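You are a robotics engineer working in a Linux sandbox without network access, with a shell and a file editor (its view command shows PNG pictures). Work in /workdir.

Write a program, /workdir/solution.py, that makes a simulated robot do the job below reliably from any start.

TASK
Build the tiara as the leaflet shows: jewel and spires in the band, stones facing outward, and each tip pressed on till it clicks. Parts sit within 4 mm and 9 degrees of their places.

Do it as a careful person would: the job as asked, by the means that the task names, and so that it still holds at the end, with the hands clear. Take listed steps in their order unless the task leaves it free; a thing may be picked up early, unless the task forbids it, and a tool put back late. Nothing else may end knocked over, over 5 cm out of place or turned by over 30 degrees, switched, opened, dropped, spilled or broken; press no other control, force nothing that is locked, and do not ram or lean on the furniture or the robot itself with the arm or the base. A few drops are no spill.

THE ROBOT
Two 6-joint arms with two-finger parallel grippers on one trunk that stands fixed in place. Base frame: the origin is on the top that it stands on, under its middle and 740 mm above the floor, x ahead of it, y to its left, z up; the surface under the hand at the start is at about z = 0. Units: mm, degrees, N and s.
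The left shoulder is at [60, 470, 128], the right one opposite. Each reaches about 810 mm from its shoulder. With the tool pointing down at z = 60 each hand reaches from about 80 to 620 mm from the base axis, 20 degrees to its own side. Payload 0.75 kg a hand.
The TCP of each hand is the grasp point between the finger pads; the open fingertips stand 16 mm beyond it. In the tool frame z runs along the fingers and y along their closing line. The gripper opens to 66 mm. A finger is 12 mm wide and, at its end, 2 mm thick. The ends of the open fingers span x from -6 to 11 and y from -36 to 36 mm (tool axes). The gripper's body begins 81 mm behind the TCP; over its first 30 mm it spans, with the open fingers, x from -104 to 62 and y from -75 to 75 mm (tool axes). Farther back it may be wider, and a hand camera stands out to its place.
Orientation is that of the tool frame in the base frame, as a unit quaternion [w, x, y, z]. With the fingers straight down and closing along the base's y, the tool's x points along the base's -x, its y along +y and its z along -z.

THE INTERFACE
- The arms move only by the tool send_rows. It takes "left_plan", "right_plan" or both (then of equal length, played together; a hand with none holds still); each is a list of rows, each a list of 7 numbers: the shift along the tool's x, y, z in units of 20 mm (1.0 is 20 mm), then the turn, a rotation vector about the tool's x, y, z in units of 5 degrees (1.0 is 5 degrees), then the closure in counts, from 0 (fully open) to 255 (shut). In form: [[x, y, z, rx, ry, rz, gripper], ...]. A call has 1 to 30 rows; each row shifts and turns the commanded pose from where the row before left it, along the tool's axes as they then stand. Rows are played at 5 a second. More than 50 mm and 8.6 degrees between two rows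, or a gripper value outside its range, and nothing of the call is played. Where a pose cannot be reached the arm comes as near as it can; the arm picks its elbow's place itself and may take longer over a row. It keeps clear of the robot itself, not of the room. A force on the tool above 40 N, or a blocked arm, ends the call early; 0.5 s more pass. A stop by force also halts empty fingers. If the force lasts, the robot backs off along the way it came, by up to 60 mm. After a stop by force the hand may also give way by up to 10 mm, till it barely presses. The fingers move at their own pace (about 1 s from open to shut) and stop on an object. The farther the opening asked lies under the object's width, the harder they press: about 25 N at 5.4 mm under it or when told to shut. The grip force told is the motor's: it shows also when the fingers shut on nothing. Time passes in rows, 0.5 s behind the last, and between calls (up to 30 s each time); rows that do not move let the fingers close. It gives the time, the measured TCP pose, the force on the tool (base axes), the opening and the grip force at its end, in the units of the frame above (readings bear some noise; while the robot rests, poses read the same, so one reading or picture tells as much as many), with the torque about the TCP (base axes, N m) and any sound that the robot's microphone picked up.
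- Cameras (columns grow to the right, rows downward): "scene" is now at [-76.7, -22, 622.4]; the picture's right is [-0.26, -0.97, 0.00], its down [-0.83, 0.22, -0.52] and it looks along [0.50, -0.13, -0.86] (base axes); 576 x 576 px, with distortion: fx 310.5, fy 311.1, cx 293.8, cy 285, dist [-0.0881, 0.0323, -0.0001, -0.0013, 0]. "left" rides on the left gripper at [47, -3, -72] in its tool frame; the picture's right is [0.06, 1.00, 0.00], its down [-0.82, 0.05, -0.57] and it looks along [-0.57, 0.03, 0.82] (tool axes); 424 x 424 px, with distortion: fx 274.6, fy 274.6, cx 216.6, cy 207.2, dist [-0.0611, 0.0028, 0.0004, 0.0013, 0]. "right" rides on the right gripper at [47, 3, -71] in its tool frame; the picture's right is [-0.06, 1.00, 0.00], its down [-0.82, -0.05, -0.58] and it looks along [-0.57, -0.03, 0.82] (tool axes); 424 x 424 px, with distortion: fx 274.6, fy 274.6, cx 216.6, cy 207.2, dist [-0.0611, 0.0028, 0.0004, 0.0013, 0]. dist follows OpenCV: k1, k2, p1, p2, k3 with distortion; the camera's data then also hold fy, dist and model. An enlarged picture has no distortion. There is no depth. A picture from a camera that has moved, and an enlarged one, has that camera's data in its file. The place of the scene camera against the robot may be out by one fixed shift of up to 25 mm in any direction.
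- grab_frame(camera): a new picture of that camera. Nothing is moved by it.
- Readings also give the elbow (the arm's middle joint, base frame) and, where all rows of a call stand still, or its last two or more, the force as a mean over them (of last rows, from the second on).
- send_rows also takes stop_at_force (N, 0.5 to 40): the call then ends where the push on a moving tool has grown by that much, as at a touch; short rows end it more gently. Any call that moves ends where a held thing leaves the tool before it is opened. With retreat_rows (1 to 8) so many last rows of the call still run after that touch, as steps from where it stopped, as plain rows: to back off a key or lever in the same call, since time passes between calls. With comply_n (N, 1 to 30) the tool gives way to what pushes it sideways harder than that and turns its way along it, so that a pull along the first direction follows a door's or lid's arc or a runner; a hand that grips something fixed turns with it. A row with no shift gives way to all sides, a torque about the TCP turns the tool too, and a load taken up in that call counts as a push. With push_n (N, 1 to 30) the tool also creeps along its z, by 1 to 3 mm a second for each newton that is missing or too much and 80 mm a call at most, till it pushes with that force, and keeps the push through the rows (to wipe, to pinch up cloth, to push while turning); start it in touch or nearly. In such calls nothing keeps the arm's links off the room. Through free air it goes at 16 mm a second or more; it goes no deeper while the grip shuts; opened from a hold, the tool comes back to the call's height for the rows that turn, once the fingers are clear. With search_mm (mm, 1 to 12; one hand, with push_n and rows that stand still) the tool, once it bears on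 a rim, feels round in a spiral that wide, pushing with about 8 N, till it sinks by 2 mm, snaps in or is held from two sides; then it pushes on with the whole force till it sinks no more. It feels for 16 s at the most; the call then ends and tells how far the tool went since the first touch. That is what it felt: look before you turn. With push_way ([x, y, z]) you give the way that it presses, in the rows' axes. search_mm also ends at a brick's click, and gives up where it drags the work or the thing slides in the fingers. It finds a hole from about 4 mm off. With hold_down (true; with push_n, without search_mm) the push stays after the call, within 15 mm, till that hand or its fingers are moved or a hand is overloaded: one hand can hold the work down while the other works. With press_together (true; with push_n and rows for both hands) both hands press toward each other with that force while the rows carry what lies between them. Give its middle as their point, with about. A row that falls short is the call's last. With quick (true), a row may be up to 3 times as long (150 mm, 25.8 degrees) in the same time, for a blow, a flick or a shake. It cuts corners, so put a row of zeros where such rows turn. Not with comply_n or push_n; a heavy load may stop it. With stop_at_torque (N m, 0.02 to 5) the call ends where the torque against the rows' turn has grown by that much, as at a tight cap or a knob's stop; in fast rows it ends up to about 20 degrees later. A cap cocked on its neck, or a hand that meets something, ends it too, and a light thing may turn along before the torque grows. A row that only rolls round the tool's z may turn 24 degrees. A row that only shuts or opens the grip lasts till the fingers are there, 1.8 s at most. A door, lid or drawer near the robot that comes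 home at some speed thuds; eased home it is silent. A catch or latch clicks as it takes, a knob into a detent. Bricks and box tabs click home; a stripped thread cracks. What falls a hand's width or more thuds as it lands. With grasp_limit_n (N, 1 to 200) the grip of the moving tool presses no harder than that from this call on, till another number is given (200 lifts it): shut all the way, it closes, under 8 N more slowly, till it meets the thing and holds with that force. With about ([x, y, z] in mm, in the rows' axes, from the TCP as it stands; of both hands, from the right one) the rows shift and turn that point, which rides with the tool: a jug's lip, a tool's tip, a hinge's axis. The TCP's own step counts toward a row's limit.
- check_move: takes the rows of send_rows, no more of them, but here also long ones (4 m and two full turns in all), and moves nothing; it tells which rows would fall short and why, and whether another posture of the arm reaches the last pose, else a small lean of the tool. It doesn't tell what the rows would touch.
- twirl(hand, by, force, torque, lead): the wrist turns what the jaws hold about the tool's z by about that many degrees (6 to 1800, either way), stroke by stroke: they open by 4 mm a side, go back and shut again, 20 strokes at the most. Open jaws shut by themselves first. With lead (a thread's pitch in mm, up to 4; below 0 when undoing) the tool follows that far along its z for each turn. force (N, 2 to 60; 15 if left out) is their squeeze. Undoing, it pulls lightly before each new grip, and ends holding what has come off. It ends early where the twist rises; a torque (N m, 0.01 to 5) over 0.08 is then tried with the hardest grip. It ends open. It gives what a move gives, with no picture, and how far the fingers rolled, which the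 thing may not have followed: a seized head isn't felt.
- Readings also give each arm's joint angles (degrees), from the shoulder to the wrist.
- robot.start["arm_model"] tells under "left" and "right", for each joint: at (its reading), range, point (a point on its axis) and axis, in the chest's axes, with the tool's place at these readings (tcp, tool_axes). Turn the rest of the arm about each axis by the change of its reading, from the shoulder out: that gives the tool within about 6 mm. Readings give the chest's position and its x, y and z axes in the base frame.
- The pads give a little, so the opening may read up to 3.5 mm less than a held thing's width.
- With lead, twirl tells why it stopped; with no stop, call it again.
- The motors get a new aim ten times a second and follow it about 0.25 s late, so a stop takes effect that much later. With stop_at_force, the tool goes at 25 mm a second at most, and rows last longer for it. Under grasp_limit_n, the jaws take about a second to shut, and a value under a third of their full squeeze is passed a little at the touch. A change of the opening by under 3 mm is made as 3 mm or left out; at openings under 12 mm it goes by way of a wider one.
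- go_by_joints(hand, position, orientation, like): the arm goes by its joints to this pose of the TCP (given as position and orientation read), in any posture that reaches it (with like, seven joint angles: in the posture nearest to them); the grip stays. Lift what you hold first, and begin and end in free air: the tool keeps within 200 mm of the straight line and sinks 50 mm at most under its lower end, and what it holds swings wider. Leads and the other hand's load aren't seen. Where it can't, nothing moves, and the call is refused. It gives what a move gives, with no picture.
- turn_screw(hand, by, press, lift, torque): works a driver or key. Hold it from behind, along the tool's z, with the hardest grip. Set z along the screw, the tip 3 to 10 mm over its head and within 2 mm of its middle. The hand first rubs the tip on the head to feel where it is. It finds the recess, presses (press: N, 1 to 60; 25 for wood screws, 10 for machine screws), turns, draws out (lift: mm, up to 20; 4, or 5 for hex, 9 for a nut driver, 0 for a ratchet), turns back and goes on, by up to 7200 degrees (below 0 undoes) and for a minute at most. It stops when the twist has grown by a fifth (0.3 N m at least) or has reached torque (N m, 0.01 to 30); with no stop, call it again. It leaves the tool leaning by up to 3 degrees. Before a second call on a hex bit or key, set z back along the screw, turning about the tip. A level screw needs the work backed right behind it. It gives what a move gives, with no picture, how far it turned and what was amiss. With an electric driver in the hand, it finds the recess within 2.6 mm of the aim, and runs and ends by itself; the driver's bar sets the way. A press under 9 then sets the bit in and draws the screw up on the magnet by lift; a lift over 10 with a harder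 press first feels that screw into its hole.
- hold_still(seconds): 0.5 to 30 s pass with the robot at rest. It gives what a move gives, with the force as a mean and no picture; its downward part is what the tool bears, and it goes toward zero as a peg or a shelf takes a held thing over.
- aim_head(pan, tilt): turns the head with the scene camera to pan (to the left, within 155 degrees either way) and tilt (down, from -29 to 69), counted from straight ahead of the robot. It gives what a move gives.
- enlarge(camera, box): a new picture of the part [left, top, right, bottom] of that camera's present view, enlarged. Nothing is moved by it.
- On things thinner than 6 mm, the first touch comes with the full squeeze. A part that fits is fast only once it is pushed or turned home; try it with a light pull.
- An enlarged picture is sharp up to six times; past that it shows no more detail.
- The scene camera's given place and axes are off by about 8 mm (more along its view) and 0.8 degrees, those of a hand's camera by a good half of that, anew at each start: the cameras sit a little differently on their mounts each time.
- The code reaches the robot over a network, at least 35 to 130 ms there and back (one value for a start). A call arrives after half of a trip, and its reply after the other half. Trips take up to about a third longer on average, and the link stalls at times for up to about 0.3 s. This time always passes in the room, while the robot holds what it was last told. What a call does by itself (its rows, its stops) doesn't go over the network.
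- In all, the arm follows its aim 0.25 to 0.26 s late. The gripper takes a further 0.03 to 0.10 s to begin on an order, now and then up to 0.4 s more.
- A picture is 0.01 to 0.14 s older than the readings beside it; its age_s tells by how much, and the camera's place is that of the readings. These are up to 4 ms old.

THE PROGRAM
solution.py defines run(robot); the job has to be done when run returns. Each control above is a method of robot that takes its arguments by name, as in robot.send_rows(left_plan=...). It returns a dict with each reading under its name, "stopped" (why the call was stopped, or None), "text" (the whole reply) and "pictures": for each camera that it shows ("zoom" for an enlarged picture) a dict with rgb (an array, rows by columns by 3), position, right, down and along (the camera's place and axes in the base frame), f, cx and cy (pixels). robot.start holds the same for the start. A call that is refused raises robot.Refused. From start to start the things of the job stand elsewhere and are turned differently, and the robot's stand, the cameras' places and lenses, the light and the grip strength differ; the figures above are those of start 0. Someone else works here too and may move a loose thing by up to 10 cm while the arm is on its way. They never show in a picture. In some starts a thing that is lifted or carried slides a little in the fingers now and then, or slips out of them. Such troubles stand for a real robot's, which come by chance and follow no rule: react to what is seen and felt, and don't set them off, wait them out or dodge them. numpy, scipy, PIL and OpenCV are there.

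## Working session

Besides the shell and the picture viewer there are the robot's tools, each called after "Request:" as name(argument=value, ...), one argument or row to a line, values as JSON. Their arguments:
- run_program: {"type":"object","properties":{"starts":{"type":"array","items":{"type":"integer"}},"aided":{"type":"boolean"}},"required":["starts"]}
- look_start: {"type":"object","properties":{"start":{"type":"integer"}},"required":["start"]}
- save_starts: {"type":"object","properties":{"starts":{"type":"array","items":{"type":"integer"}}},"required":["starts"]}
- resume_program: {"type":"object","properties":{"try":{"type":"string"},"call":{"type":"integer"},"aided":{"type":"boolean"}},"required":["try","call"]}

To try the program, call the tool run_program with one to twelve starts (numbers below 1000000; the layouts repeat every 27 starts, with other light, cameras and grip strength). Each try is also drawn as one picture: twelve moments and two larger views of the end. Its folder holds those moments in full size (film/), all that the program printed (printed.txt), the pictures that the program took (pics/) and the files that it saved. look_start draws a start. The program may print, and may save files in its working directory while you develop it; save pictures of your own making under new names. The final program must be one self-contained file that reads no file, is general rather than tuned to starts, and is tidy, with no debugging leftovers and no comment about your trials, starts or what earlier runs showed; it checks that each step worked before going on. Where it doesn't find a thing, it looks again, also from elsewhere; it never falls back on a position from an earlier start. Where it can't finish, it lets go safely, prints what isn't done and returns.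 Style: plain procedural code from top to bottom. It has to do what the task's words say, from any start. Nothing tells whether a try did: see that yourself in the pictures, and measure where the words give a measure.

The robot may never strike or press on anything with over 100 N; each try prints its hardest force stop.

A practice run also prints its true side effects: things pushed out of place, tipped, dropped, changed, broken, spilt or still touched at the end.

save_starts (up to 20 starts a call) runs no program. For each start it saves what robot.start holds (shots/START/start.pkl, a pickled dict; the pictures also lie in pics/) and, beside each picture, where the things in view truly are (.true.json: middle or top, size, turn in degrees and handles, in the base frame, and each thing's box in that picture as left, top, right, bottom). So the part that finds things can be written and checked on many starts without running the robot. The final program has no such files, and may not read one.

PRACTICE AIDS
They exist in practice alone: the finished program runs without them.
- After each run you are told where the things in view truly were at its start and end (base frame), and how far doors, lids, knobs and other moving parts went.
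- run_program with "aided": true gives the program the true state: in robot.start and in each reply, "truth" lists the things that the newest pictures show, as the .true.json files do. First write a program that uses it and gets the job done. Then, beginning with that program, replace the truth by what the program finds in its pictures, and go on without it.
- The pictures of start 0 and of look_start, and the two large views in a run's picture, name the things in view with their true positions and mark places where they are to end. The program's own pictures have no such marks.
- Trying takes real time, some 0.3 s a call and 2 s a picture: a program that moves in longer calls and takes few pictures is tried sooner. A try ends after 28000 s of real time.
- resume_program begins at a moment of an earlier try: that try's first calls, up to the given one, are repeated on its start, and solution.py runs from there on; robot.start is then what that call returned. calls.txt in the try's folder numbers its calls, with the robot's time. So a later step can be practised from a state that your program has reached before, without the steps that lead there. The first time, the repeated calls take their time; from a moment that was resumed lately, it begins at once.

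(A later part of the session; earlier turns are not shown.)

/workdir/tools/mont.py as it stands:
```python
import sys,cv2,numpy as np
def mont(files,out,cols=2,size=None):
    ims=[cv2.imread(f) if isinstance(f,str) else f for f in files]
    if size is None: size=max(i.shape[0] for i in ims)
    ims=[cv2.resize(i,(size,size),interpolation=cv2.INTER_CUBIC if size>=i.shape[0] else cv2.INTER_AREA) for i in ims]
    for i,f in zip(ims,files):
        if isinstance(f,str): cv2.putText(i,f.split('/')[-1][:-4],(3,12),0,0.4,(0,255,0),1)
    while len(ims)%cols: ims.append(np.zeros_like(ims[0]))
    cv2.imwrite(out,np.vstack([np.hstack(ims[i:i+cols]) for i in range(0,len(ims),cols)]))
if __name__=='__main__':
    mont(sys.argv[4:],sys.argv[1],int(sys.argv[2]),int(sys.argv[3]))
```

```bash
cd /workdir; d=$(ls -d runs/* | tail -1); ls $d $d/pics; cat $d/printed.txt
```

```text
runs/005_start0:
calls.txt
film
film.png
log.pkl
pics
printed.txt
solution.py

runs/005_start0/pics:
000_left.json
000_left.png
000_right.json
000_right.png
000_scene.json
000_scene.png
117_right.json
117_right.png
118_zoom.json
118_zoom.png
121_right.json
121_right.png
123_right.json
123_right.png
125_right.json
125_right.png
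127_right.json
127_right.png
128_zoom.json
128_zoom.png
129_scene.json
129_scene.png
start t 0.0 [ 287.2 -206.1  311.4] [-0.8   0.8   0.34] F [-0.7, 0.8, -0.2] w 65.9 [49.2, 0.9, 0.0, 72.8, 0.1, 107.4, 48.9] None ['scene', 'right', 'left']
zero 0.33 t 0.8 [ 287.3 -206.   311.3] [-0.8   0.8   0.34] F [-0.2, 0.9, 0.6] w 65.9 [49.2, 0.9, 0.0, 72.8, 0.1, 107.4, 48.9] None []
time: 0.8
left_position: [341.7, 84.1, 217.3]
left_orientation: [-0.008, 0.004, 1.0, 0.01]
left_force: [-1.4, 2.2, -1.1]
left_mean force: [-1.55, 1.93, -1.82]
left_moment: [-0.08, -0.08, 0.03]
left_width: 65.9
left_grip_force: 0.0
left_joint angles: [53.8, 26.3, 0.0, 54.8, 0.1, 100.3, 53.3]
left_elbow: [169.9, 319.9, 371.0]
right_position: [287.3, -206.0, 311.3]
right_orientation: [-0.007, -0.003, 1.0, -0.007]
right_force: [-0.2, 0.9, 0.6]
right_mean force: [0.08, 1.07, 0.87]
right_moment: [-0.07, 0.05, -0.04]
right_width: 65.9
right_grip_force: 0.0
right_joint angles: [49.2, 0.9, 0.0, 72.8, 0.1, 107.4, 48.9]
right_elbow: [101.9, -421.1, 426.9]
right joints allow a turn about the tool's z of: [120.0, -220.0]
chest position: [-0.0, 0.0, 128.0]
chest axes: [[1.0, 0.0, 0.0], [0.0, 1.0, 0.0], [0.0, 0.0, 1.0]]
head pan, tilt: [-14.8, 58.9]
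zero 0.31 t 1.5 [ 287.3 -206.   311.3] [-0.8   0.8   0.34] F [0.0, 0.7, 1.5] w 65.9 [49.2, 0.9, 0.0, 72.8, 0.1, 107.4, 48.9] None []
zero 0.31 t 2.2 [ 287.3 -206.   311.3] [-0.8   0.8   0.34] F [0.7, 0.8, 0.7] w 65.9 [49.2, 0.9, 0.0, 72.8, 0.1, 107.4, 48.9] None []
down150 0.64 t 3.8 [ 286.  -206.   167.3] [-0.34  0.34  0.34] F [1.4, 0.5, 3.5] w 65.9 [49.4, -0.7, 0.0, 102.6, 0.1, 78.6, 49.0] None []
zero 0.31 t 4.5 [ 286.4 -205.6  165.8] [-0.34  0.34  0.34] F [0.9, 0.4, 3.9] w 65.9 [49.4, -0.6, 0.0, 102.8, 0.1, 78.3, 49.0] None []
zero 0.31 t 5.2 [ 286.4 -205.7  165.6] [-0.34  0.34  0.34] F [0.8, 0.2, 4.3] w 65.9 [49.4, -0.6, 0.0, 102.8, 0.1, 78.3, 49.0] None []
ax0 1 0.52 t 6.0 [ 286.2 -205.9  165.3] [-0.34  0.46  0.34] F [3.3, 1.2, 2.8] w 65.9 [49.4, -0.6, 0.0, 102.9, 0.1, 78.3, 49.0] None []
ax0 1 0.31 t 6.7 [ 285.4 -206.5  164.1] [-0.46  0.46  0.34] F [3.5, 2.2, 2.9] w 65.9 [49.4, -0.6, 0.0, 103.1, 0.1, 78.3, 49.0] None []
ax0 1 0.31 t 7.5 [ 284.6 -207.2  163. ] [-0.69  0.57  0.34] F [5.5, 3.7, 1.8] w 65.9 [49.5, -0.6, 0.0, 103.3, 0.1, 78.3, 49.1] None []
ax0 1 0.32 t 8.2 [ 283.9 -207.   162.6] [-0.69  0.69  0.46] F [4.8, 4.1, 2.2] w 65.9 [49.6, -0.6, 0.0, 103.4, 0.1, 78.2, 49.2] None []
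ax0 1 0.31 t 9.0 [ 282.9 -207.2  161.8] [-0.8   0.8   0.34] F [5.6, 5.4, 2.8] w 65.9 [49.6, -0.6, 0.0, 103.6, 0.1, 78.2, 49.2] None []
ax0 1 0.31 t 9.7 [ 282.1 -207.9  160.6] [-1.03  0.92  0.46] F [6.5, 6.5, 1.7] w 65.9 [49.7, -0.6, 0.0, 103.8, 0.1, 78.1, 49.2] None []
ax0 1 0.31 t 10.4 [ 280.7 -207.3  159.3] [-1.03  1.03  0.46] F [6.1, 7.0, 1.0] w 65.9 [50.0, -0.7, 0.0, 104.1, 0.1, 78.0, 49.5] None []
ax0 1 0.49 t 11.2 [ 279.8 -206.9  159.2] [-1.15  1.03  0.46] F [5.9, 6.5, 1.1] w 65.9 [50.1, -0.7, 0.0, 104.1, 0.1, 78.0, 49.6] None []
ax0 1 0.32 t 11.9 [ 278.2 -206.4  159.2] [-1.15  1.03  0.46] F [7.2, 6.1, 1.5] w 65.9 [50.4, -0.8, 0.0, 104.3, 0.1, 78.0, 49.9] None []
ax0 1 0.32 t 12.7 [ 278.1 -206.5  159.2] [-1.15  1.03  0.46] F [6.7, 5.9, 1.4] w 65.9 [50.4, -0.8, 0.0, 104.3, 0.1, 78.0, 49.9] None []
ax0 -1 0.33 t 13.4 [ 278.  -206.5  158.4] [-1.03  0.92  0.46] F [6.8, 5.9, 2.2] w 65.9 [50.4, -0.8, 0.0, 104.4, 0.1, 77.8, 49.9] None []
ax0 -1 0.32 t 14.2 [ 277.8 -206.7  158.5] [-1.03  0.92  0.46] F [4.9, 5.0, -0.1] w 65.9 [50.4, -0.9, 0.0, 104.5, 0.1, 77.8, 49.9] None []
ax0 -1 0.38 t 14.9 [ 277.4 -207.3  158.7] [-1.15  1.03  0.46] F [0.3, 2.4, -2.6] w 65.9 [50.4, -0.9, 0.0, 104.5, 0.1, 77.9, 49.9] None []
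ax0 -1 0.37 t 15.6 [ 277.5 -207.4  158.7] [-1.15  1.03  0.46] F [-1.3, 0.9, -2.8] w 65.9 [50.3, -0.9, 0.0, 104.5, 0.1, 78.0, 49.9] None []
ax0 -1 0.55 t 16.4 [ 278.3 -208.2  158.9] [-1.15  1.03  0.23] F [-1.8, -1.0, -3.7] w 65.9 [50.2, -0.9, 0.0, 104.5, 0.1, 78.0, 49.8] None []
ax0 -1 0.36 t 17.1 [ 278.9 -208.5  159. ] [-1.15  1.03  0.23] F [-2.7, -0.4, -2.4] w 65.9 [50.0, -0.9, 0.0, 104.5, 0.1, 78.0, 49.7] None []
ax0 -1 0.35 t 17.9 [ 279.3 -208.9  159.1] [-1.15  1.15  0.23] F [-4.1, -2.9, -2.9] w 65.9 [49.9, -0.9, 0.0, 104.4, 0.1, 78.1, 49.6] None []
ax0 -1 0.32 t 18.6 [ 280.5 -209.1  159.6] [-1.15  1.03  0.23] F [-6.4, -5.6, -2.6] w 65.9 [49.7, -0.9, 0.0, 104.3, 0.1, 78.1, 49.4] None []
ax0 -1 0.33 t 19.3 [ 281.7 -208.8  160.6] [-0.92  0.92  0.23] F [-6.8, -5.8, -3.1] w 65.9 [49.6, -0.9, 0.0, 104.1, 0.1, 78.1, 49.3] None []
ax0 -1 0.37 t 20.1 [ 281.8 -208.8  160.7] [-0.92  0.92  0.23] F [-5.5, -5.6, -2.5] w 65.9 [49.6, -0.9, 0.0, 104.1, 0.1, 78.1, 49.3] None []
ax1 1 0.36 t 20.8 [ 282.9 -207.9  160.8] [-0.92  0.8   0.23] F [-5.9, -6.3, -3.9] w 65.9 [49.6, -0.6, 0.0, 103.8, 0.1, 78.1, 49.3] None []
ax1 1 0.57 t 21.6 [ 283.  -207.8  160.9] [-0.92  0.8   0.23] F [-6.7, -6.0, -3.6] w 65.9 [49.6, -0.6, 0.0, 103.7, 0.1, 78.1, 49.3] None []
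ax1 1 0.36 t 22.3 [ 283.4 -207.4  159.8] [-1.03  0.92  0.23] F [-5.3, -5.7, -2.5] w 65.9 [49.6, -0.4, 0.0, 103.6, 0.1, 78.1, 49.3] None []
ax1 1 0.35 t 23.1 [ 284.3 -206.2  160.2] [-0.92  0.92  0.23] F [-5.9, -7.1, -2.1] w 65.9 [49.6, -0.2, 0.0, 103.4, 0.1, 78.1, 49.3] None []
ax1 1 0.36 t 23.8 [ 284.8 -205.3  160.3] [-0.92  0.8   0.23] F [-4.7, -6.4, -4.0] w 65.9 [49.6, -0.1, 0.0, 103.2, 0.1, 78.1, 49.3] None []
ax1 1 0.31 t 24.5 [ 285.  -205.   160.6] [-0.92  0.8   0.23] F [-3.8, -5.8, -3.1] w 65.9 [49.6, 0.0, 0.0, 103.1, 0.1, 78.2, 49.3] None []
ax1 1 0.31 t 25.3 [ 284.8 -203.7  161.1] [-0.92  0.8   0.34] F [-5.2, -6.2, -3.4] w 65.9 [49.8, 0.1, 0.0, 102.8, 0.1, 78.3, 49.3] None []
ax1 1 0.32 t 26.0 [ 284.8 -203.5  160.7] [-0.92  0.8   0.34] F [-4.3, -6.5, -2.7] w 65.9 [49.8, 0.2, 0.0, 102.8, 0.1, 78.3, 49.3] None []
ax1 1 0.55 t 26.8 [ 284.5 -202.7  160.2] [-0.92  0.92  0.34] F [-4.4, -6.3, -1.8] w 65.9 [50.0, 0.4, 0.0, 102.7, 0.1, 78.3, 49.5] None []
ax1 1 0.32 t 27.5 [ 283.8 -201.5  160.4] [-0.92  0.8   0.34] F [-5.5, -7.7, -2.5] w 65.9 [50.1, 0.4, 0.0, 102.6, 0.1, 78.3, 49.7] None []
ax1 -1 0.32 t 28.2 [ 284.  -201.3  160.6] [-0.92  0.8   0.34] F [-4.3, -4.1, -2.7] w 65.9 [50.1, 0.4, 0.0, 102.5, 0.1, 78.3, 49.7] None []
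ax1 -1 0.31 t 29.0 [ 284.  -201.2  160.7] [-0.92  0.8   0.34] F [-2.3, -3.0, -2.1] w 65.9 [50.1, 0.4, 0.0, 102.5, 0.1, 78.3, 49.7] None []
ax1 -1 0.32 t 29.7 [ 284.  -201.2  160.7] [-0.92  0.8   0.34] F [-1.0, -0.7, -1.1] w 65.9 [50.1, 0.4, 0.0, 102.5, 0.1, 78.3, 49.7] None []
ax1 -1 0.31 t 30.5 [ 284.1 -201.2  160.7] [-0.92  0.8   0.34] F [1.5, 1.7, 0.7] w 65.9 [50.1, 0.4, 0.0, 102.5, 0.1, 78.3, 49.7] None []
ax1 -1 0.32 t 31.2 [ 284.1 -201.2  160.7] [-0.92  0.8   0.34] F [0.4, 2.8, -0.6] w 65.9 [50.1, 0.4, 0.0, 102.5, 0.1, 78.3, 49.7] None []
ax1 -1 0.51 t 31.9 [ 284.9 -201.8  160.7] [-0.92  0.8   0.34] F [1.2, 3.3, 0.9] w 65.9 [50.0, 0.4, 0.0, 102.5, 0.1, 78.3, 49.7] None []
ax1 -1 0.31 t 32.7 [ 285.5 -202.4  160.7] [-0.92  0.8   0.23] F [1.4, 2.8, 1.0] w 65.9 [49.9, 0.4, 0.0, 102.5, 0.1, 78.3, 49.5] None []
ax1 -1 0.34 t 33.4 [ 285.7 -202.7  160.6] [-0.92  0.8   0.23] F [4.4, 6.1, 3.5] w 65.9 [49.8, 0.4, 0.0, 102.6, 0.1, 78.3, 49.5] None []
ax1 -1 0.35 t 34.2 [ 285.9 -203.6  160. ] [-0.92  0.92  0.23] F [6.5, 8.7, 0.6] w 65.9 [49.7, 0.4, 0.0, 102.6, 0.1, 78.3, 49.4] None []
ax1 -1 0.35 t 34.9 [ 285.4 -205.1  160.1] [-1.03  1.03  0.23] F [5.6, 7.6, 0.6] w 65.9 [49.6, 0.2, 0.0, 103.0, 0.1, 78.3, 49.3] None []
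ax2 1 0.43 t 35.8 [ 285.4 -205.3  158.9] [-0.92  0.92  0.23] F [4.7, 7.0, 1.4] w 65.9 [49.5, 0.1, 0.0, 103.2, 0.1, 77.9, 49.2] None []
ax2 1 0.32 t 36.6 [ 285.6 -205.4  158. ] [-0.92  0.8   0.23] F [4.7, 5.9, 2.1] w 65.9 [49.5, 0.1, 0.0, 103.3, 0.1, 77.7, 49.2] None []
ax2 1 0.53 t 37.3 [ 285.3 -205.8  157.6] [-1.03  0.92  0.23] F [4.6, 7.3, 2.1] w 65.9 [49.5, 0.1, 0.0, 103.5, 0.1, 77.7, 49.2] None []
ax2 1 0.31 t 38.1 [ 285.  -206.6  156.1] [-1.03  0.92  0.23] F [4.9, 7.6, 1.5] w 65.9 [49.5, 0.1, 0.0, 103.8, 0.1, 77.5, 49.2] None []
ax2 1 0.31 t 38.8 [ 285.1 -206.5  156. ] [-0.92  0.92  0.23] F [4.1, 6.5, 1.2] w 65.9 [49.4, 0.1, 0.0, 103.8, 0.1, 77.4, 49.2] None []
ax2 1 0.31 t 39.5 [ 285.4 -206.1  155.9] [-0.8   0.8   0.23] F [2.1, 4.2, 1.6] w 65.9 [49.4, 0.1, 0.0, 103.8, 0.1, 77.2, 49.2] None []
ax2 1 0.31 t 40.3 [ 286.  -205.5  155.4] [-0.69  0.69  0.23] F [3.1, 5.0, 3.0] w 65.9 [49.4, 0.1, 0.0, 103.9, 0.1, 77.0, 49.2] None []
ax2 1 0.33 t 41.0 [ 285.6 -206.   153.1] [-0.69  0.69  0.23] F [3.0, 4.7, 2.4] w 65.9 [49.4, 0.1, 0.0, 104.4, 0.1, 76.5, 49.2] None []
ax2 1 0.32 t 41.8 [ 285.6 -206.   152.8] [-0.69  0.69  0.23] F [3.7, 4.9, 3.2] w 65.9 [49.4, 0.1, 0.0, 104.5, 0.1, 76.4, 49.2] None []
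ax2 1 0.52 t 42.5 [ 285.5 -206.1  151.9] [-0.57  0.57  0.23] F [3.9, 4.1, 2.6] w 65.9 [49.4, 0.1, 0.0, 104.6, 0.1, 76.2, 49.2] None []
ax2 -1 0.31 t 43.2 [ 285.4 -206.3  151.8] [-0.69  0.69  0.23] F [3.0, 3.1, 1.4] w 65.9 [49.4, 0.1, 0.0, 104.7, 0.1, 76.2, 49.1] None []
ax2 -1 0.31 t 44.0 [ 284.8 -207.   151.9] [-0.8   0.8   0.23] F [2.4, 2.9, 0.5] w 65.9 [49.4, 0.1, 0.0, 104.7, 0.1, 76.4, 49.1] None []
ax2 -1 0.31 t 44.7 [ 284.4 -207.5  151.9] [-0.92  0.92  0.23] F [-0.7, 0.7, -0.7] w 65.9 [49.4, 0.1, 0.0, 104.7, 0.1, 76.6, 49.1] None []
ax2 -1 0.30 t 45.5 [ 284.2 -208.   152. ] [-1.15  1.03  0.23] F [-1.1, 0.2, -1.9] w 65.9 [49.4, 0.1, 0.0, 104.7, 0.1, 76.8, 49.1] None []
ax2 -1 0.32 t 46.2 [ 284.3 -208.   152.1] [-1.15  1.03  0.23] F [-0.4, -1.4, -1.8] w 65.9 [49.4, 0.1, 0.0, 104.6, 0.1, 76.8, 49.1] None []
ax2 -1 0.33 t 47.0 [ 283.3 -208.9  152.3] [-1.37  1.26  0.23] F [-0.2, 0.0, -4.1] w 65.9 [49.4, 0.1, 0.0, 104.6, 0.1, 77.2, 49.1] None []
ax2 -1 0.47 t 47.7 [ 282.9 -209.5  152.5] [-1.49  1.37  0.23] F [-1.0, -0.6, -4.9] w 65.9 [49.4, 0.0, 0.0, 104.6, 0.1, 77.4, 49.1] None []
ax2 -1 0.29 t 48.4 [ 282.9 -209.5  152.7] [-1.49  1.37  0.23] F [-0.1, -1.6, -5.6] w 65.9 [49.4, 0.0, 0.0, 104.6, 0.1, 77.5, 49.1] None []
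ax2 -1 0.29 t 49.2 [ 282.6 -209.7  153.8] [-1.6   1.49  0.23] F [0.1, -0.9, -4.3] w 65.9 [49.4, 0.0, 0.0, 104.4, 0.1, 77.8, 49.1] None []
ax2 -1 0.29 t 49.9 [ 283.5 -209.   155.4] [-1.49  1.37  0.23] F [-1.0, -1.5, -4.6] w 65.9 [49.4, 0.0, 0.0, 104.1, 0.1, 78.0, 49.1] None []
ax3 1 0.31 t 50.7 [ 284.  -209.   157.2] [-1.6   1.26  0.23] F [-3.2, -3.6, -3.8] w 65.9 [49.4, 0.0, 0.0, 103.7, 0.0, 78.3, 49.1] None []
ax3 1 0.33 t 51.4 [ 284.7 -209.7  159.7] [-1.95  1.15  0.23] F [-3.6, -5.9, -3.2] w 65.9 [49.4, 0.0, 0.0, 103.3, -0.4, 78.9, 49.2] None []
ax3 1 0.31 t 52.1 [ 284.8 -210.2  160.3] [-2.29  0.92  0.34] F [-3.9, -5.2, -3.3] w 65.9 [49.6, 0.0, 0.0, 103.2, -0.7, 79.2, 49.4] None []
ax3 1 0.48 t 52.9 [ 284.6 -210.8  161.8] [-2.86  0.8   0.46] F [-4.8, -6.4, -2.9] w 65.9 [49.8, 0.0, 0.0, 102.8, -1.3, 79.8, 49.6] None []
ax3 1 0.36 t 53.6 [ 284.7 -211.4  161.1] [-3.32  1.03  0.46] F [-5.1, -7.1, -3.8] w 65.9 [49.9, 0.3, 0.0, 102.6, -1.4, 80.2, 49.6] None []
ax3 1 0.35 t 54.4 [ 285.3 -211.   161.5] [-3.9   0.8   0.57] F [-5.0, -7.6, -3.2] w 65.9 [50.1, 0.7, 0.0, 102.2, -1.9, 80.7, 49.9] None []
ax3 -1 0.32 t 55.1 [ 285.9 -209.7  161.4] [-3.55  0.69  0.46] F [-1.9, -3.0, -0.5] w 65.9 [50.1, 0.7, 0.0, 102.2, -1.8, 80.3, 49.9] None []
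ax3 -1 0.31 t 55.9 [ 286.1 -208.6  161.2] [-3.21  0.57  0.46] F [0.2, -0.3, 0.4] w 65.9 [50.1, 0.7, 0.0, 102.2, -1.6, 80.1, 49.9] None []
ax3 -1 0.31 t 56.6 [ 285.2 -206.8  161.3] [-2.75  0.92  0.46] F [3.7, 5.3, 1.1] w 65.9 [50.1, 0.7, 0.0, 102.2, -1.0, 79.8, 49.8] None []
ax3 -1 0.30 t 57.3 [ 286.  -205.9  160.9] [-2.29  0.69  0.46] F [4.3, 7.5, 1.5] w 65.9 [50.0, 0.7, 0.0, 102.2, -0.9, 79.4, 49.7] None []
ax3 -1 0.52 t 58.1 [ 285.7 -206.3  159.4] [-1.95  0.69  0.46] F [5.9, 7.2, 2.5] w 65.9 [49.9, 0.5, 0.0, 102.7, -0.7, 78.8, 49.6] None []
ax3 -1 0.36 t 58.8 [ 285.4 -206.4  159.1] [-1.03  1.15  0.34] F [5.9, 7.9, 1.5] w 65.9 [49.4, 0.2, 0.0, 103.2, 0.1, 78.2, 49.0] None []
ax4 1 0.35 t 59.6 [ 285.5 -206.5  159.1] [-1.03  1.15  0.34] F [3.7, 6.0, 1.0] w 65.9 [49.4, 0.1, 0.0, 103.2, 0.2, 78.2, 49.0] None []
ax4 1 0.33 t 60.3 [ 285.4 -207.9  159.1] [-1.15  1.6   0.23] F [-0.7, 0.5, -2.6] w 65.9 [49.0, 0.1, 0.0, 103.2, 0.5, 78.6, 48.7] None []
ax4 1 0.33 t 61.0 [ 283.  -208.3  159.4] [-1.15  2.18  0.11] F [-3.9, -3.3, -3.3] w 65.9 [49.0, 0.1, 0.0, 103.2, 0.9, 79.1, 48.7] None []
ax4 1 0.32 t 61.8 [ 283.1 -208.7  159.5] [-0.92  2.75  0.11] F [-4.0, -3.9, -3.1] w 65.9 [48.7, 0.1, 0.0, 103.2, 1.5, 79.2, 48.2] None []
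ax4 1 0.32 t 62.5 [ 282.9 -209.1  160.9] [-0.92  3.21  0.  ] F [-7.2, -5.0, -3.7] w 65.9 [48.4, 0.2, 0.0, 102.9, 1.9, 79.8, 47.9] None []
ax4 1 0.50 t 63.3 [ 282.9 -208.4  160.2] [-0.8   3.67  0.  ] F [-7.0, -4.3, -2.9] w 65.9 [48.3, 0.4, 0.0, 102.6, 2.2, 80.0, 47.8] None []
ax4 -1 0.29 t 64.0 [ 283.7 -208.8  160.5] [-1.03  3.44  0.11] F [-4.8, -6.2, -1.9] w 65.9 [48.3, 0.5, 0.0, 102.5, 1.9, 80.1, 47.7] None []
ax4 -1 0.29 t 64.8 [ 285.1 -208.1  160.5] [-0.8   3.09  0.11] F [-0.6, -1.3, -0.4] w 65.9 [48.3, 0.5, 0.0, 102.5, 1.8, 79.7, 47.7] None []
ax4 -1 0.33 t 65.6 [ 286.2 -208.5  160.6] [-0.92  2.75  0.23] F [1.7, -0.4, -0.1] w 65.9 [48.3, 0.5, 0.0, 102.5, 1.5, 79.6, 47.8] None []
ax4 -1 0.29 t 66.3 [ 287.9 -208.1  160.5] [-0.92  2.06  0.34] F [5.3, 5.4, 2.4] w 65.9 [48.4, 0.5, 0.0, 102.5, 1.0, 79.1, 47.8] None []
ax4 -1 0.29 t 67.1 [ 288.3 -207.9  159.6] [-0.8   1.6   0.34] F [6.7, 6.3, 1.5] w 65.9 [48.6, 0.4, 0.0, 102.8, 0.7, 78.5, 48.0] None []
ax4 -1 0.29 t 67.8 [ 288.  -207.9  159.8] [-1.15  1.26  0.46] F [5.9, 4.9, 0.7] w 65.9 [48.8, 0.3, 0.0, 102.8, 0.3, 78.6, 48.3] None []
ax5 1 0.48 t 68.5 [ 287.4 -207.5  160.2] [-1.03  0.92 -0.11] F [6.9, 7.2, 2.1] w 65.9 [49.1, 0.1, 0.0, 103.1, 0.0, 78.3, 49.1] None []
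ax5 1 0.29 t 69.3 [ 287.4 -206.9  160.4] [-0.92  0.92 -0.11] F [5.0, 5.7, 0.9] w 65.9 [49.1, 0.0, 0.0, 103.1, 0.2, 78.2, 49.2] None []
ax5 1 0.29 t 70.0 [ 287.  -207.4  160.4] [-1.03  1.03 -0.8 ] F [2.4, 1.6, -1.1] w 65.9 [49.1, 0.0, 0.0, 103.1, 0.2, 78.3, 49.9] None []
ax5 1 0.29 t 70.8 [ 286.6 -207.4  160.2] [-1.03  1.03 -1.6 ] F [0.5, 0.1, 0.0] w 65.9 [49.1, 0.0, 0.0, 103.1, 0.2, 78.3, 50.7] None []
ax5 1 0.28 t 71.5 [ 286.8 -206.2  160.1] [-0.69  1.03 -1.83] F [4.9, 5.1, 1.9] w 65.9 [49.1, 0.0, 0.0, 103.1, 0.3, 78.1, 50.8] None []
ax5 1 0.30 t 72.3 [ 287.2 -207.2  160. ] [-1.03  0.8  -2.41] F [3.5, 2.6, -0.2] w 65.9 [49.1, 0.0, 0.0, 103.1, 0.0, 78.1, 51.4] None []
ax5 -1 0.32 t 73.0 [ 286.6 -207.7  160.3] [-1.03  1.03 -2.41] F [1.7, 1.7, -0.9] w 65.9 [49.1, 0.0, 0.0, 103.1, 0.1, 78.4, 51.5] None []
ax5 -1 0.46 t 73.7 [ 286.8 -206.7  160.3] [-0.8   0.92 -2.29] F [4.8, 5.6, 1.9] w 65.9 [49.1, 0.0, 0.0, 103.1, 0.3, 78.1, 51.3] None []
ax5 -1 0.28 t 74.5 [ 286.7 -206.8  160.2] [-0.8   0.92 -1.83] F [5.6, 6.2, 0.5] w 65.9 [49.1, 0.0, 0.0, 103.1, 0.3, 78.1, 50.8] None []
ax5 -1 0.28 t 75.2 [ 286.2 -207.2  160.2] [-0.92  1.15 -1.15] F [2.1, 2.5, -0.5] w 65.9 [49.1, 0.0, 0.0, 103.2, 0.3, 78.3, 50.2] None []
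ax5 -1 0.29 t 76.0 [ 286.8 -207.7  160.1] [-1.15  0.8  -0.8 ] F [5.1, 5.0, 1.1] w 65.9 [49.2, 0.0, 0.0, 103.2, -0.1, 78.2, 50.0] None []
ax5 -1 0.32 t 76.8 [ 286.4 -207.4  159.8] [-0.92  0.8  -0.34] F [5.5, 7.2, 1.0] w 65.9 [49.2, -0.1, 0.0, 103.3, 0.1, 78.0, 49.4] None []
grab 0.3420989513397217 taken ['stopped', 'text', 'taken', 'pictures']
enl 0.5310399532318115 ['stopped', 'text', '4.20 times; it has an f, cx and cy of its own', 'pictures']
grip 100 0.53 t 78.5 [ 285.7 -208.3  159.9] [-1.15  1.03 -0.23] F [1.2, 1.4, -0.1] w 40.0 [49.2, -0.1, 0.0, 103.3, 0.1, 78.4, 49.3] None []
grip 180 0.62 t 80.0 [ 285.6 -207.5  160.2] [-0.92  1.15  0.  ] F [5.0, 6.7, 1.4] w 18.9 [49.2, -0.1, 0.0, 103.3, 0.2, 78.2, 49.1] None []
grip 220 0.52 t 81.4 [ 285.8 -207.3  160.1] [-0.92  0.92  0.11] F [5.0, 6.8, 0.3] w 10.0 [49.3, -0.1, 0.0, 103.4, 0.1, 78.1, 49.1] None []
grip 255 0.54 t 82.8 [ 285.4 -207.8  160.1] [-1.03  1.03  0.11] F [3.6, 4.3, -0.2] w 0.0 [49.3, -0.1, 0.0, 103.4, 0.1, 78.2, 49.1] None []
```

```bash
cd /workdir; p=runs/005_start0/pics; python3 tools/mont.py v/a.png 3 500 $p/117_right.png $p/121_right.png $p/123_right.png $p/127_right.png $p/128_zoom.png $p/129_scene.png
cat > kin.py <<'EOF'
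import numpy as np, pickle
from scipy.spatial.transform import Rotation as Ro
np.set_printoptions(precision=2,suppress=True,linewidth=200)
def rot(v): return Ro.from_rotvec(v).as_matrix()
def rv(R): return Ro.from_matrix(R).as_rotvec()
def pose(r,h):
    q=r[h+'_orientation']; return np.array(r[h+'_position']),Ro.from_quat([q[1],q[2],q[3],q[0]]).as_matrix()
IDX=[0,1,3,4,5,6]
class Arm:
    def __init__(s,m):
        s.at=np.array(m['at'])[IDX]; s.pt=np.array(m['point'])[IDX]+[0,0,128]; s.ax=np.array(m['axis'])[IDX]; s.ax/=np.linalg.norm(s.ax,axis=1)[:,None]
        s.p=np.array(m['tcp'])+[0,0,128]; s.R=Ro.from_matrix(np.array(m['tool_axes']).T).as_matrix()
    def fk(s,q):
        R=np.eye(3);t=np.zeros(3);ax=[];pt=[]
        for j in range(6):
            ax.append(R@s.ax[j]);pt.append(R@s.pt[j]+t)
            Q=rot(s.ax[j]*np.radians(q[j]-s.at[j])); t=t+R@(s.pt[j]-Q@s.pt[j]); R=R@Q
        p=R@s.p+t; ax=np.array(ax)
        J=np.vstack([np.cross(ax,p-np.array(pt)).T,ax.T])*np.pi/180
        return p,R@s.R,J
    def ik(s,p,R,q):
        q=np.array(q,float)
        for i in range(30):
            p0,R0,J=s.fk(q); d=np.linalg.solve(J,np.r_[p-p0,rv(R@R0.T)]); q+=d/max(1,np.abs(d).max()/20)
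            if np.abs(d).max()<1e-4: break
        return q
EOF
python3 - <<'EOF'
from kin import *
import cv2
s=pickle.load(open('shots/0/start.pkl','rb')); A=Arm(s['arm_model']['right'])
L=pickle.load(open('runs/005_start0/log.pkl','rb'))
p,R=pose(s,'right'); q=A.at
QC=[];QM=[]
for tag,rows,r in L:
    for w in rows: p=p+R@np.array(w[:3])*20; R=R@rot(np.radians(np.array(w[3:6])*5))
    q=A.ik(p,R,q); qm=A.ik(*pose(r,'right'),q); QC.append(q);QM.append(qm)
QC=np.array(QC)[5:];QM=np.array(QM)[5:]
im=np.full((900,1400,3),255,np.uint8)
for j in range(6):
    c=QC[:,j].mean(); sc=70/max(np.abs(QC[:,j]-c).max(),np.abs(QM[:,j]-c).max()); 
    for Q,col in((QC,(255,0,0)),(QM,(0,0,255))):
        P=np.c_[10+np.arange(len(Q))*13,75+150*j-(Q[:,j]-c)*sc].astype(int)
        cv2.polylines(im,[P],False,col,1,16)
        for a in P: cv2.circle(im,tuple(map(int,a)),2,col,-1)
    cv2.putText(im,'j%d +-%.2f'%(j,70/sc),(5,20+150*j),0,.5,(0,0,0)); cv2.line(im,(0,150*j),(1400,150*j),(0,0,0))
cv2.imwrite('v/b.png',im)
print(QM[:5],[np.array(l[2]['right_joint angles'])[IDX] for l in L[5:10]])
EOF
```

```text
[[ 49.38  -0.6  102.78   0.07  78.33  48.98]
 [ 49.34  -0.59 102.83   0.16  78.35  48.91]
 [ 49.41  -0.66 103.16   0.08  78.18  49.01]
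 [ 49.47  -0.65 103.36   0.02  78.22  49.08]
 [ 49.53  -0.64 103.43   0.11  78.21  49.01]] [array([ 49.4,  -0.6, 102.8,   0.1,  78.3,  49. ]), array([ 49.4,  -0.6, 102.9,   0.1,  78.3,  49. ]), array([ 49.4,  -0.6, 103.1,   0.1,  78.3,  49. ]), array([ 49.5,  -0.6, 103.3,   0.1,  78.3,  49.1]), array([ 49.6,  -0.6, 103.4,   0.1,  78.2,  49.2])]
```

View /workdir/v/a.png

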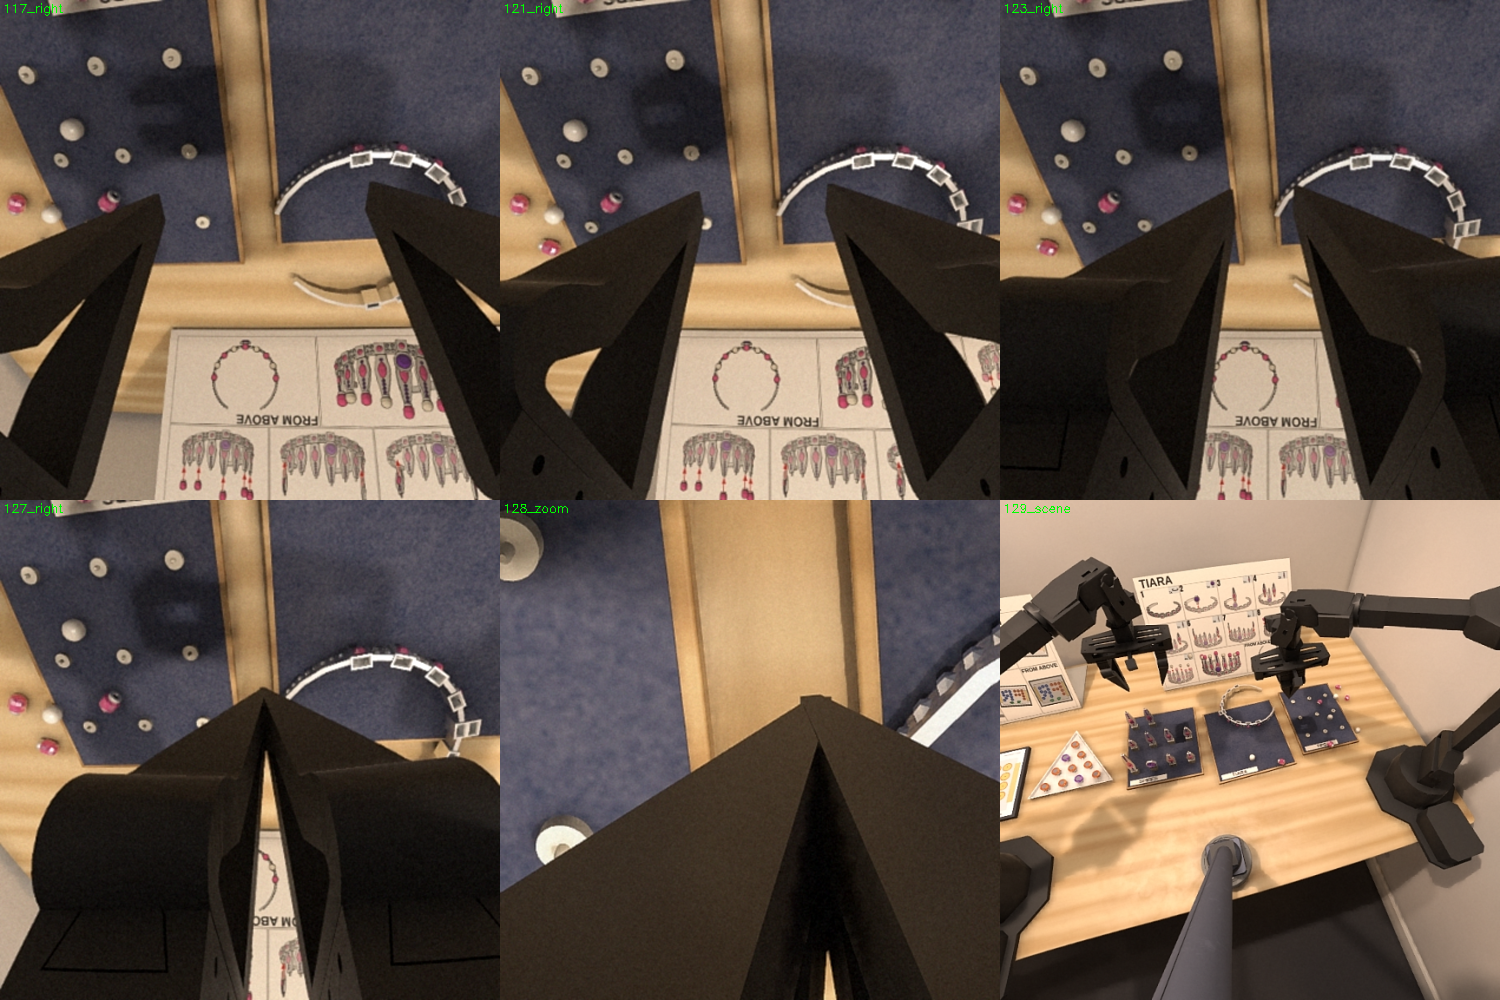

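View /workdir/v/b.png

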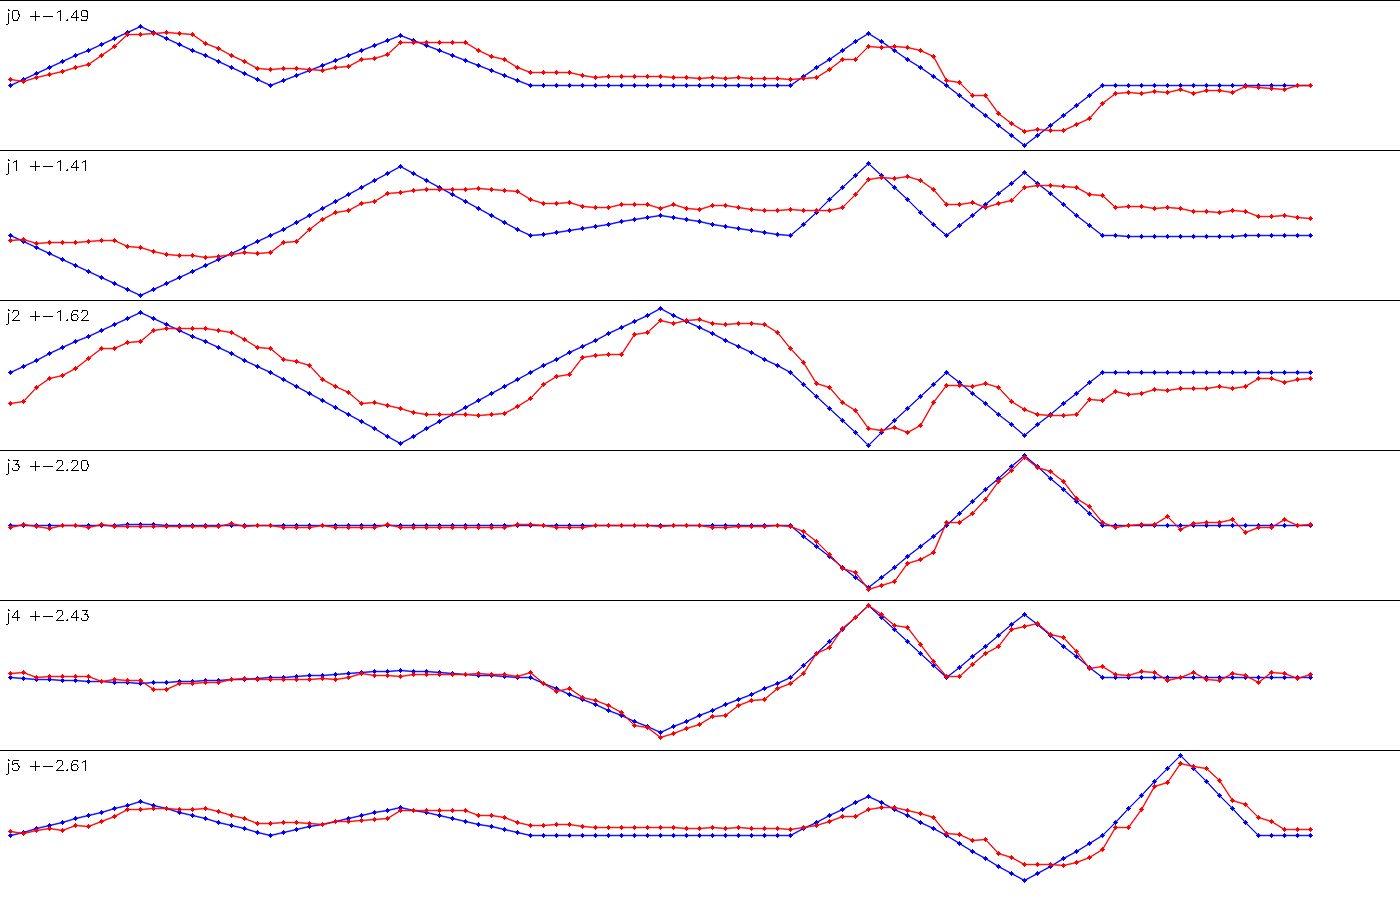

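```bash
cd /workdir
cat > exp_base.py <<'EOF'
LOG=[]; PICS=[]
S={}
def tool(yaw,tilt=0,lean=0):
    """camera (tool +x) toward azimuth yaw; tilt>0 lowers the camera side"""
    return rot([0,0,np.radians(yaw-180)])@np.diag([-1.,1,-1])@rot([0,-np.radians(tilt),0])@rot([np.radians(lean),0,0])
def init(robot):
    S['robot']=robot; S['r']=robot.start
    for h in ('left','right'):
        S[h]=dict(arm=Arm(robot.start['arm_model'][h]),cmd=pose(robot.start,h),g=0)
        S[h]['q']=S[h]['arm'].ik(*S[h]['cmd'],S[h]['arm'].at)
def send(h,poses,g=None,tag='',**k):
    a=S[h]; p,R=a['cmd']; rows=[]
    if g is not None: a['g']=g
    for p1,R1 in poses:
        rows.append([*map(float,R.T@(p1-p)/20),*map(float,np.degrees(rv(R.T@R1))/5),a['g']]); p,R=p1,R1
        a['q']=a['arm'].ik(p,R,a['q'])
    a['cmd']=(p,R)
    for i in range(0,len(rows),30):
        r=S['robot'].send_rows(**{h+'_plan':rows[i:i+30]},**k); S['r']=r
        if r['stopped']: print('STOP',tag,r['stopped'])
    LOG.append((tag,h,a['q'].copy(),{x:y for x,y in r.items() if x!='pictures'}))
    return r
def line(h,p1,R1,step=35,ang=7,**k):
    p,R=S[h]['cmd']; p1=np.array(p1,float); w=rv(R.T@R1); n=int(max(1,np.ceil(np.linalg.norm(p1-p)/step),np.ceil(np.degrees(np.linalg.norm(w))/ang)))
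    return send(h,[(p+(p1-p)*t,R@rot(w*t)) for t in np.arange(1,n+1)/n]+[(p1,R1)],**k)
def jmove(h,q1,**k):
    a=S[h]; q=a['q'].copy(); n=int(np.ceil(max(np.abs(q1-q)[:5].sum()/5+abs(q1-q)[5]/8,1)))
    return send(h,[a['arm'].fk(q+(q1-q)*t)[:2] for t in np.arange(1,n+1)/n]+[a['arm'].fk(q1)[:2]],**k)
def snap(c,box=None,tag=''):
    r=S['robot'].grab_frame(camera=c) if box is None else S['robot'].enlarge(camera=c,box=box)
    p=r['pictures'][c if box is None else 'zoom']; p['cam']=c; p['tag']=tag; p['r']={x:y for x,y in S['r'].items() if x!='pictures'}
    if c!='scene': p['qc']=S[c]['q'].copy()
    PICS.append(p); return p
def save(): pickle.dump(dict(log=LOG,pics=PICS,start=S['robot'].start),open('log.pkl','wb'))
EOF
cat > e2.py <<'EOF'
def run(robot):
    init(robot); rg=np.random.default_rng(1)
    line('left',[250,380,260],tool(180)); line('right',[200,-450,260],tool(180))
    snap('scene')
    for b in ([140,200,300,360],[230,190,390,350],[310,190,470,350]): snap('scene',b)
    for h,sg in (('right',-1),('left',1)):
        a=S[h]; n=0
        for g in (0,60,120,180,230,255):
            send(h,[a['cmd']]*3,g=g); snap(h,tag='finger')
        send(h,[a['cmd']]*3,g=0)
        while n<30:
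            p=np.array([rg.uniform(200,360),rg.uniform(-420,20) if h=='right' else rg.uniform(-100,180),rg.uniform(140,230)])
            R=tool(180+(rg.uniform(-60,170) if h=='right' else -rg.uniform(-60,170)),rg.uniform(-25,20),rg.uniform(-12,12))
            q=a['arm'].ik(p,R,[-sg*0+50,0,90,0,80,50])
            if np.linalg.norm(a['arm'].fk(q)[0]-p)>1 or not(25<q[2]<150 and 25<q[4]<120 and abs(q[3])<100 and abs(q[5])<165 and abs(q[1])<65): continue
            c=p+R@[47,0,-72]; d=R@[-.57,0,.82]; t=c-d*c[2]/d[2]
            if not(200<t[0]<400 and -400<t[1]<160): continue
            jmove(h,q,tag='cal'); snap(h,tag='cal'); n+=1
        line(h,S[h]['cmd'][0]*[1,1,0]+[0,0,240],S[h]['cmd'][1])
        jmove(h,a['arm'].ik(np.array([250,sg*420,260]),tool(180),[50,0,90,0,80,50]))
    save()
EOF
cat kin.py exp_base.py e2.py > solution.py
```

```text
(no output)
```

Request:
run_program(
  starts=[0,17,10],
)

```text
start 0: the program ran to its end; ended at 416 s after 183 calls; force stops 0; side effects: none; picture: runs/006_start0/film.png
truly, at the start (base frame, mm): tiara band middle [391.0, -130.0, 17.0], turned -169.0 degrees; front jewel middle [256.0, 131.0, 29.0], turned -92.0 degrees; shortest spire middle [256.0, 37.0, 33.0], turned -92.0 degrees; short spire middle [324.0, 35.0, 38.0], turned -92.0 degrees; medium spire middle [328.0, 129.0, 42.0], turned -92.0 degrees; tall spire middle [396.0, 127.0, 47.0], turned -92.0 degrees; tallest spire middle [263.0, 178.0, 53.0], turned -92.0 degrees; tall spire middle [397.0, 174.0, 47.0], turned -92.0 degrees; medium spire middle [326.0, 82.0, 42.0], turned -92.0 degrees; short spire middle [258.0, 84.0, 38.0], turned -92.0 degrees; shortest spire middle [329.0, 176.0, 33.0], turned -92.0 degrees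; crystal tip middle [352.0, -433.0, 7.0], turned 142.0 degrees; pearl tip middle [292.0, -349.0, 16.0], turned -56.0 degrees; crystal tip middle [350.0, -342.0, 15.0], turned -50.0 degrees; pearl tip middle [359.0, -396.0, 16.0], turned -62.0 degrees; crystal tip middle [195.0, -177.0, 15.0], turned -123.0 degrees
truly, at the end (base frame, mm): tiara band middle [391.0, -130.0, 17.0], turned -169.0 degrees; front jewel middle [256.0, 131.0, 29.0], turned -92.0 degrees; shortest spire middle [256.0, 37.0, 33.0], turned -92.0 degrees; short spire middle [324.0, 35.0, 38.0], turned -92.0 degrees; medium spire middle [328.0, 129.0, 42.0], turned -92.0 degrees; tall spire middle [396.0, 127.0, 47.0], turned -92.0 degrees; tallest spire middle [263.0, 178.0, 53.0], turned -92.0 degrees; tall spire middle [397.0, 174.0, 47.0], turned -92.0 degrees; medium spire middle [326.0, 82.0, 42.0], turned -92.0 degrees; short spire middle [258.0, 84.0, 38.0], turned -92.0 degrees; shortest spire middle [329.0, 176.0, 33.0], turned -92.0 degrees; crystal tip middle [352.0, -433.0, 7.0], turned 142.0 degrees; pearl tip middle [292.0, -349.0, 16.0], turned -56.0 degrees; crystal tip middle [350.0, -342.0, 15.0], turned -50.0 degrees; pearl tip middle [359.0, -396.0, 16.0], turned -62.0 degrees; crystal tip middle [195.0, -177.0, 15.0], turned -123.0 degrees
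STOP  stopped in row 8 (right hand): the arm was blocked; the commanded pose is now the measured one
STOP cal stopped in row 5 (right hand): the arm was blocked (upper arm on something outside); the commanded pose is now the measured one
STOP cal stopped in row 10 (right hand): the arm was blocked (upper arm on something outside); the commanded pose is now the measured one
STOP cal stopped in row 24 (right hand): the arm was blocked (upper arm on something outside); the commanded pose is now the measured one
STOP cal stopped in row 4 (right hand): the arm was blocked (upper arm on something outside); the commanded pose is now the measured one
STOP cal stopped in row 4 (right hand): the arm was blocked (upper arm on something outside); the commanded pose is now the measured one
STOP cal stopped in row 15 (right hand): the arm was blocked (upper arm on something outside); the commanded pose is now the measured one

start 17: the program ran to its end; ended at 438 s after 183 calls; force stops 0; side effects: none; picture: runs/006_start17/film.png
truly, at the start (base frame, mm): tiara band middle [319.0, -165.0, 17.0], turned -90.0 degrees; front jewel middle [286.0, 74.0, 29.0], turned -91.0 degrees; shortest spire middle [287.0, -20.0, 33.0], turned -91.0 degrees; short spire middle [355.0, -21.0, 38.0], turned -91.0 degrees; medium spire middle [357.0, 73.0, 42.0], turned -91.0 degrees; tall spire middle [425.0, 71.0, 47.0], turned -91.0 degrees; tallest spire middle [292.0, 121.0, 53.0], turned -91.0 degrees; tall spire middle [426.0, 118.0, 47.0], turned -91.0 degrees; medium spire middle [356.0, 26.0, 42.0], turned -91.0 degrees; short spire middle [288.0, 27.0, 38.0], turned -91.0 degrees; shortest spire middle [358.0, 120.0, 33.0], turned -91.0 degrees;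 crystal tip middle [427.0, -273.0, 9.0], turned 66.0 degrees; pearl tip middle [199.0, -480.0, 8.0], turned 107.0 degrees; crystal tip middle [439.0, -492.0, 7.0], turned -146.0 degrees; pearl tip middle [397.0, -444.0, 16.0], turned 67.0 degrees; crystal tip middle [474.0, -168.0, 7.0], turned 45.0 degrees
truly, at the end (base frame, mm): tiara band middle [319.0, -165.0, 17.0], turned -90.0 degrees; front jewel middle [286.0, 74.0, 29.0], turned -91.0 degrees; shortest spire middle [287.0, -20.0, 33.0], turned -91.0 degrees; short spire middle [355.0, -21.0, 38.0], turned -91.0 degrees; medium spire middle [357.0, 73.0, 42.0], turned -91.0 degrees; tall spire middle [425.0, 71.0, 47.0], turned -91.0 degrees; tallest spire middle [292.0, 121.0, 53.0], turned -91.0 degrees; tall spire middle [426.0, 118.0, 47.0], turned -91.0 degrees; medium spire middle [356.0, 26.0, 42.0], turned -91.0 degrees; short spire middle [288.0, 27.0, 38.0], turned -91.0 degrees; shortest spire middle [358.0, 120.0, 33.0], turned -91.0 degrees; crystal tip middle [427.0, -273.0, 9.0], turned 66.0 degrees; pearl tip middle [199.0, -480.0, 8.0], turned 107.0 degrees; crystal tip middle [439.0, -492.0, 7.0], turned -146.0 degrees; pearl tip middle [397.0, -444.0, 16.0], turned 67.0 degrees; crystal tip middle [474.0, -168.0, 7.0], turned 45.0 degrees

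start 10: the program ran to its end; ended at 445 s after 183 calls; force stops 0; side effects: none; picture: runs/006_start10/film.png
truly, at the start (base frame, mm): tiara band middle [250.0, -120.0, 17.0], turned 166.0 degrees; front jewel middle [153.0, 131.0, 29.0], turned -92.0 degrees; shortest spire middle [153.0, 37.0, 33.0], turned -92.0 degrees; short spire middle [221.0, 34.0, 38.0], turned -92.0 degrees; medium spire middle [225.0, 128.0, 42.0], turned -92.0 degrees; tall spire middle [293.0, 125.0, 47.0], turned -92.0 degrees; tallest spire middle [160.0, 178.0, 53.0], turned -92.0 degrees; tall spire middle [294.0, 172.0, 47.0], turned -92.0 degrees; medium spire middle [223.0, 81.0, 42.0], turned -92.0 degrees; short spire middle [155.0, 84.0, 38.0], turned -92.0 degrees; shortest spire middle [227.0, 175.0, 33.0], turned -92.0 degrees; crystal tip middle [162.0, -352.0, 15.0], turned 36.0 degrees; pearl tip middle [137.0, -317.0, 8.0], turned 140.0 degrees; crystal tip middle [393.0, -123.0, 7.0], turned -75.0 degrees; pearl tip middle [381.0, -435.0, 8.0], turned 135.0 degrees; crystal tip middle [347.0, -379.0, 15.0], turned 35.0 degrees
truly, at the end (base frame, mm): tiara band middle [250.0, -120.0, 17.0], turned 166.0 degrees; front jewel middle [153.0, 131.0, 29.0], turned -92.0 degrees; shortest spire middle [153.0, 37.0, 33.0], turned -92.0 degrees; short spire middle [221.0, 34.0, 38.0], turned -92.0 degrees; medium spire middle [225.0, 128.0, 42.0], turned -92.0 degrees; tall spire middle [293.0, 125.0, 47.0], turned -92.0 degrees; tallest spire middle [160.0, 178.0, 53.0], turned -92.0 degrees; tall spire middle [294.0, 172.0, 47.0], turned -92.0 degrees; medium spire middle [223.0, 81.0, 42.0], turned -92.0 degrees; short spire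 middle [155.0, 84.0, 38.0], turned -92.0 degrees; shortest spire middle [227.0, 175.0, 33.0], turned -92.0 degrees; crystal tip middle [162.0, -352.0, 15.0], turned 36.0 degrees; pearl tip middle [137.0, -317.0, 8.0], turned 140.0 degrees; crystal tip middle [393.0, -123.0, 7.0], turned -75.0 degrees; pearl tip middle [381.0, -435.0, 8.0], turned 135.0 degrees; crystal tip middle [347.0, -379.0, 15.0], turned 35.0 degrees
STOP cal stopped in row 27 (right hand): the arm was blocked (upper arm on something outside); the commanded pose is now the measured one
```

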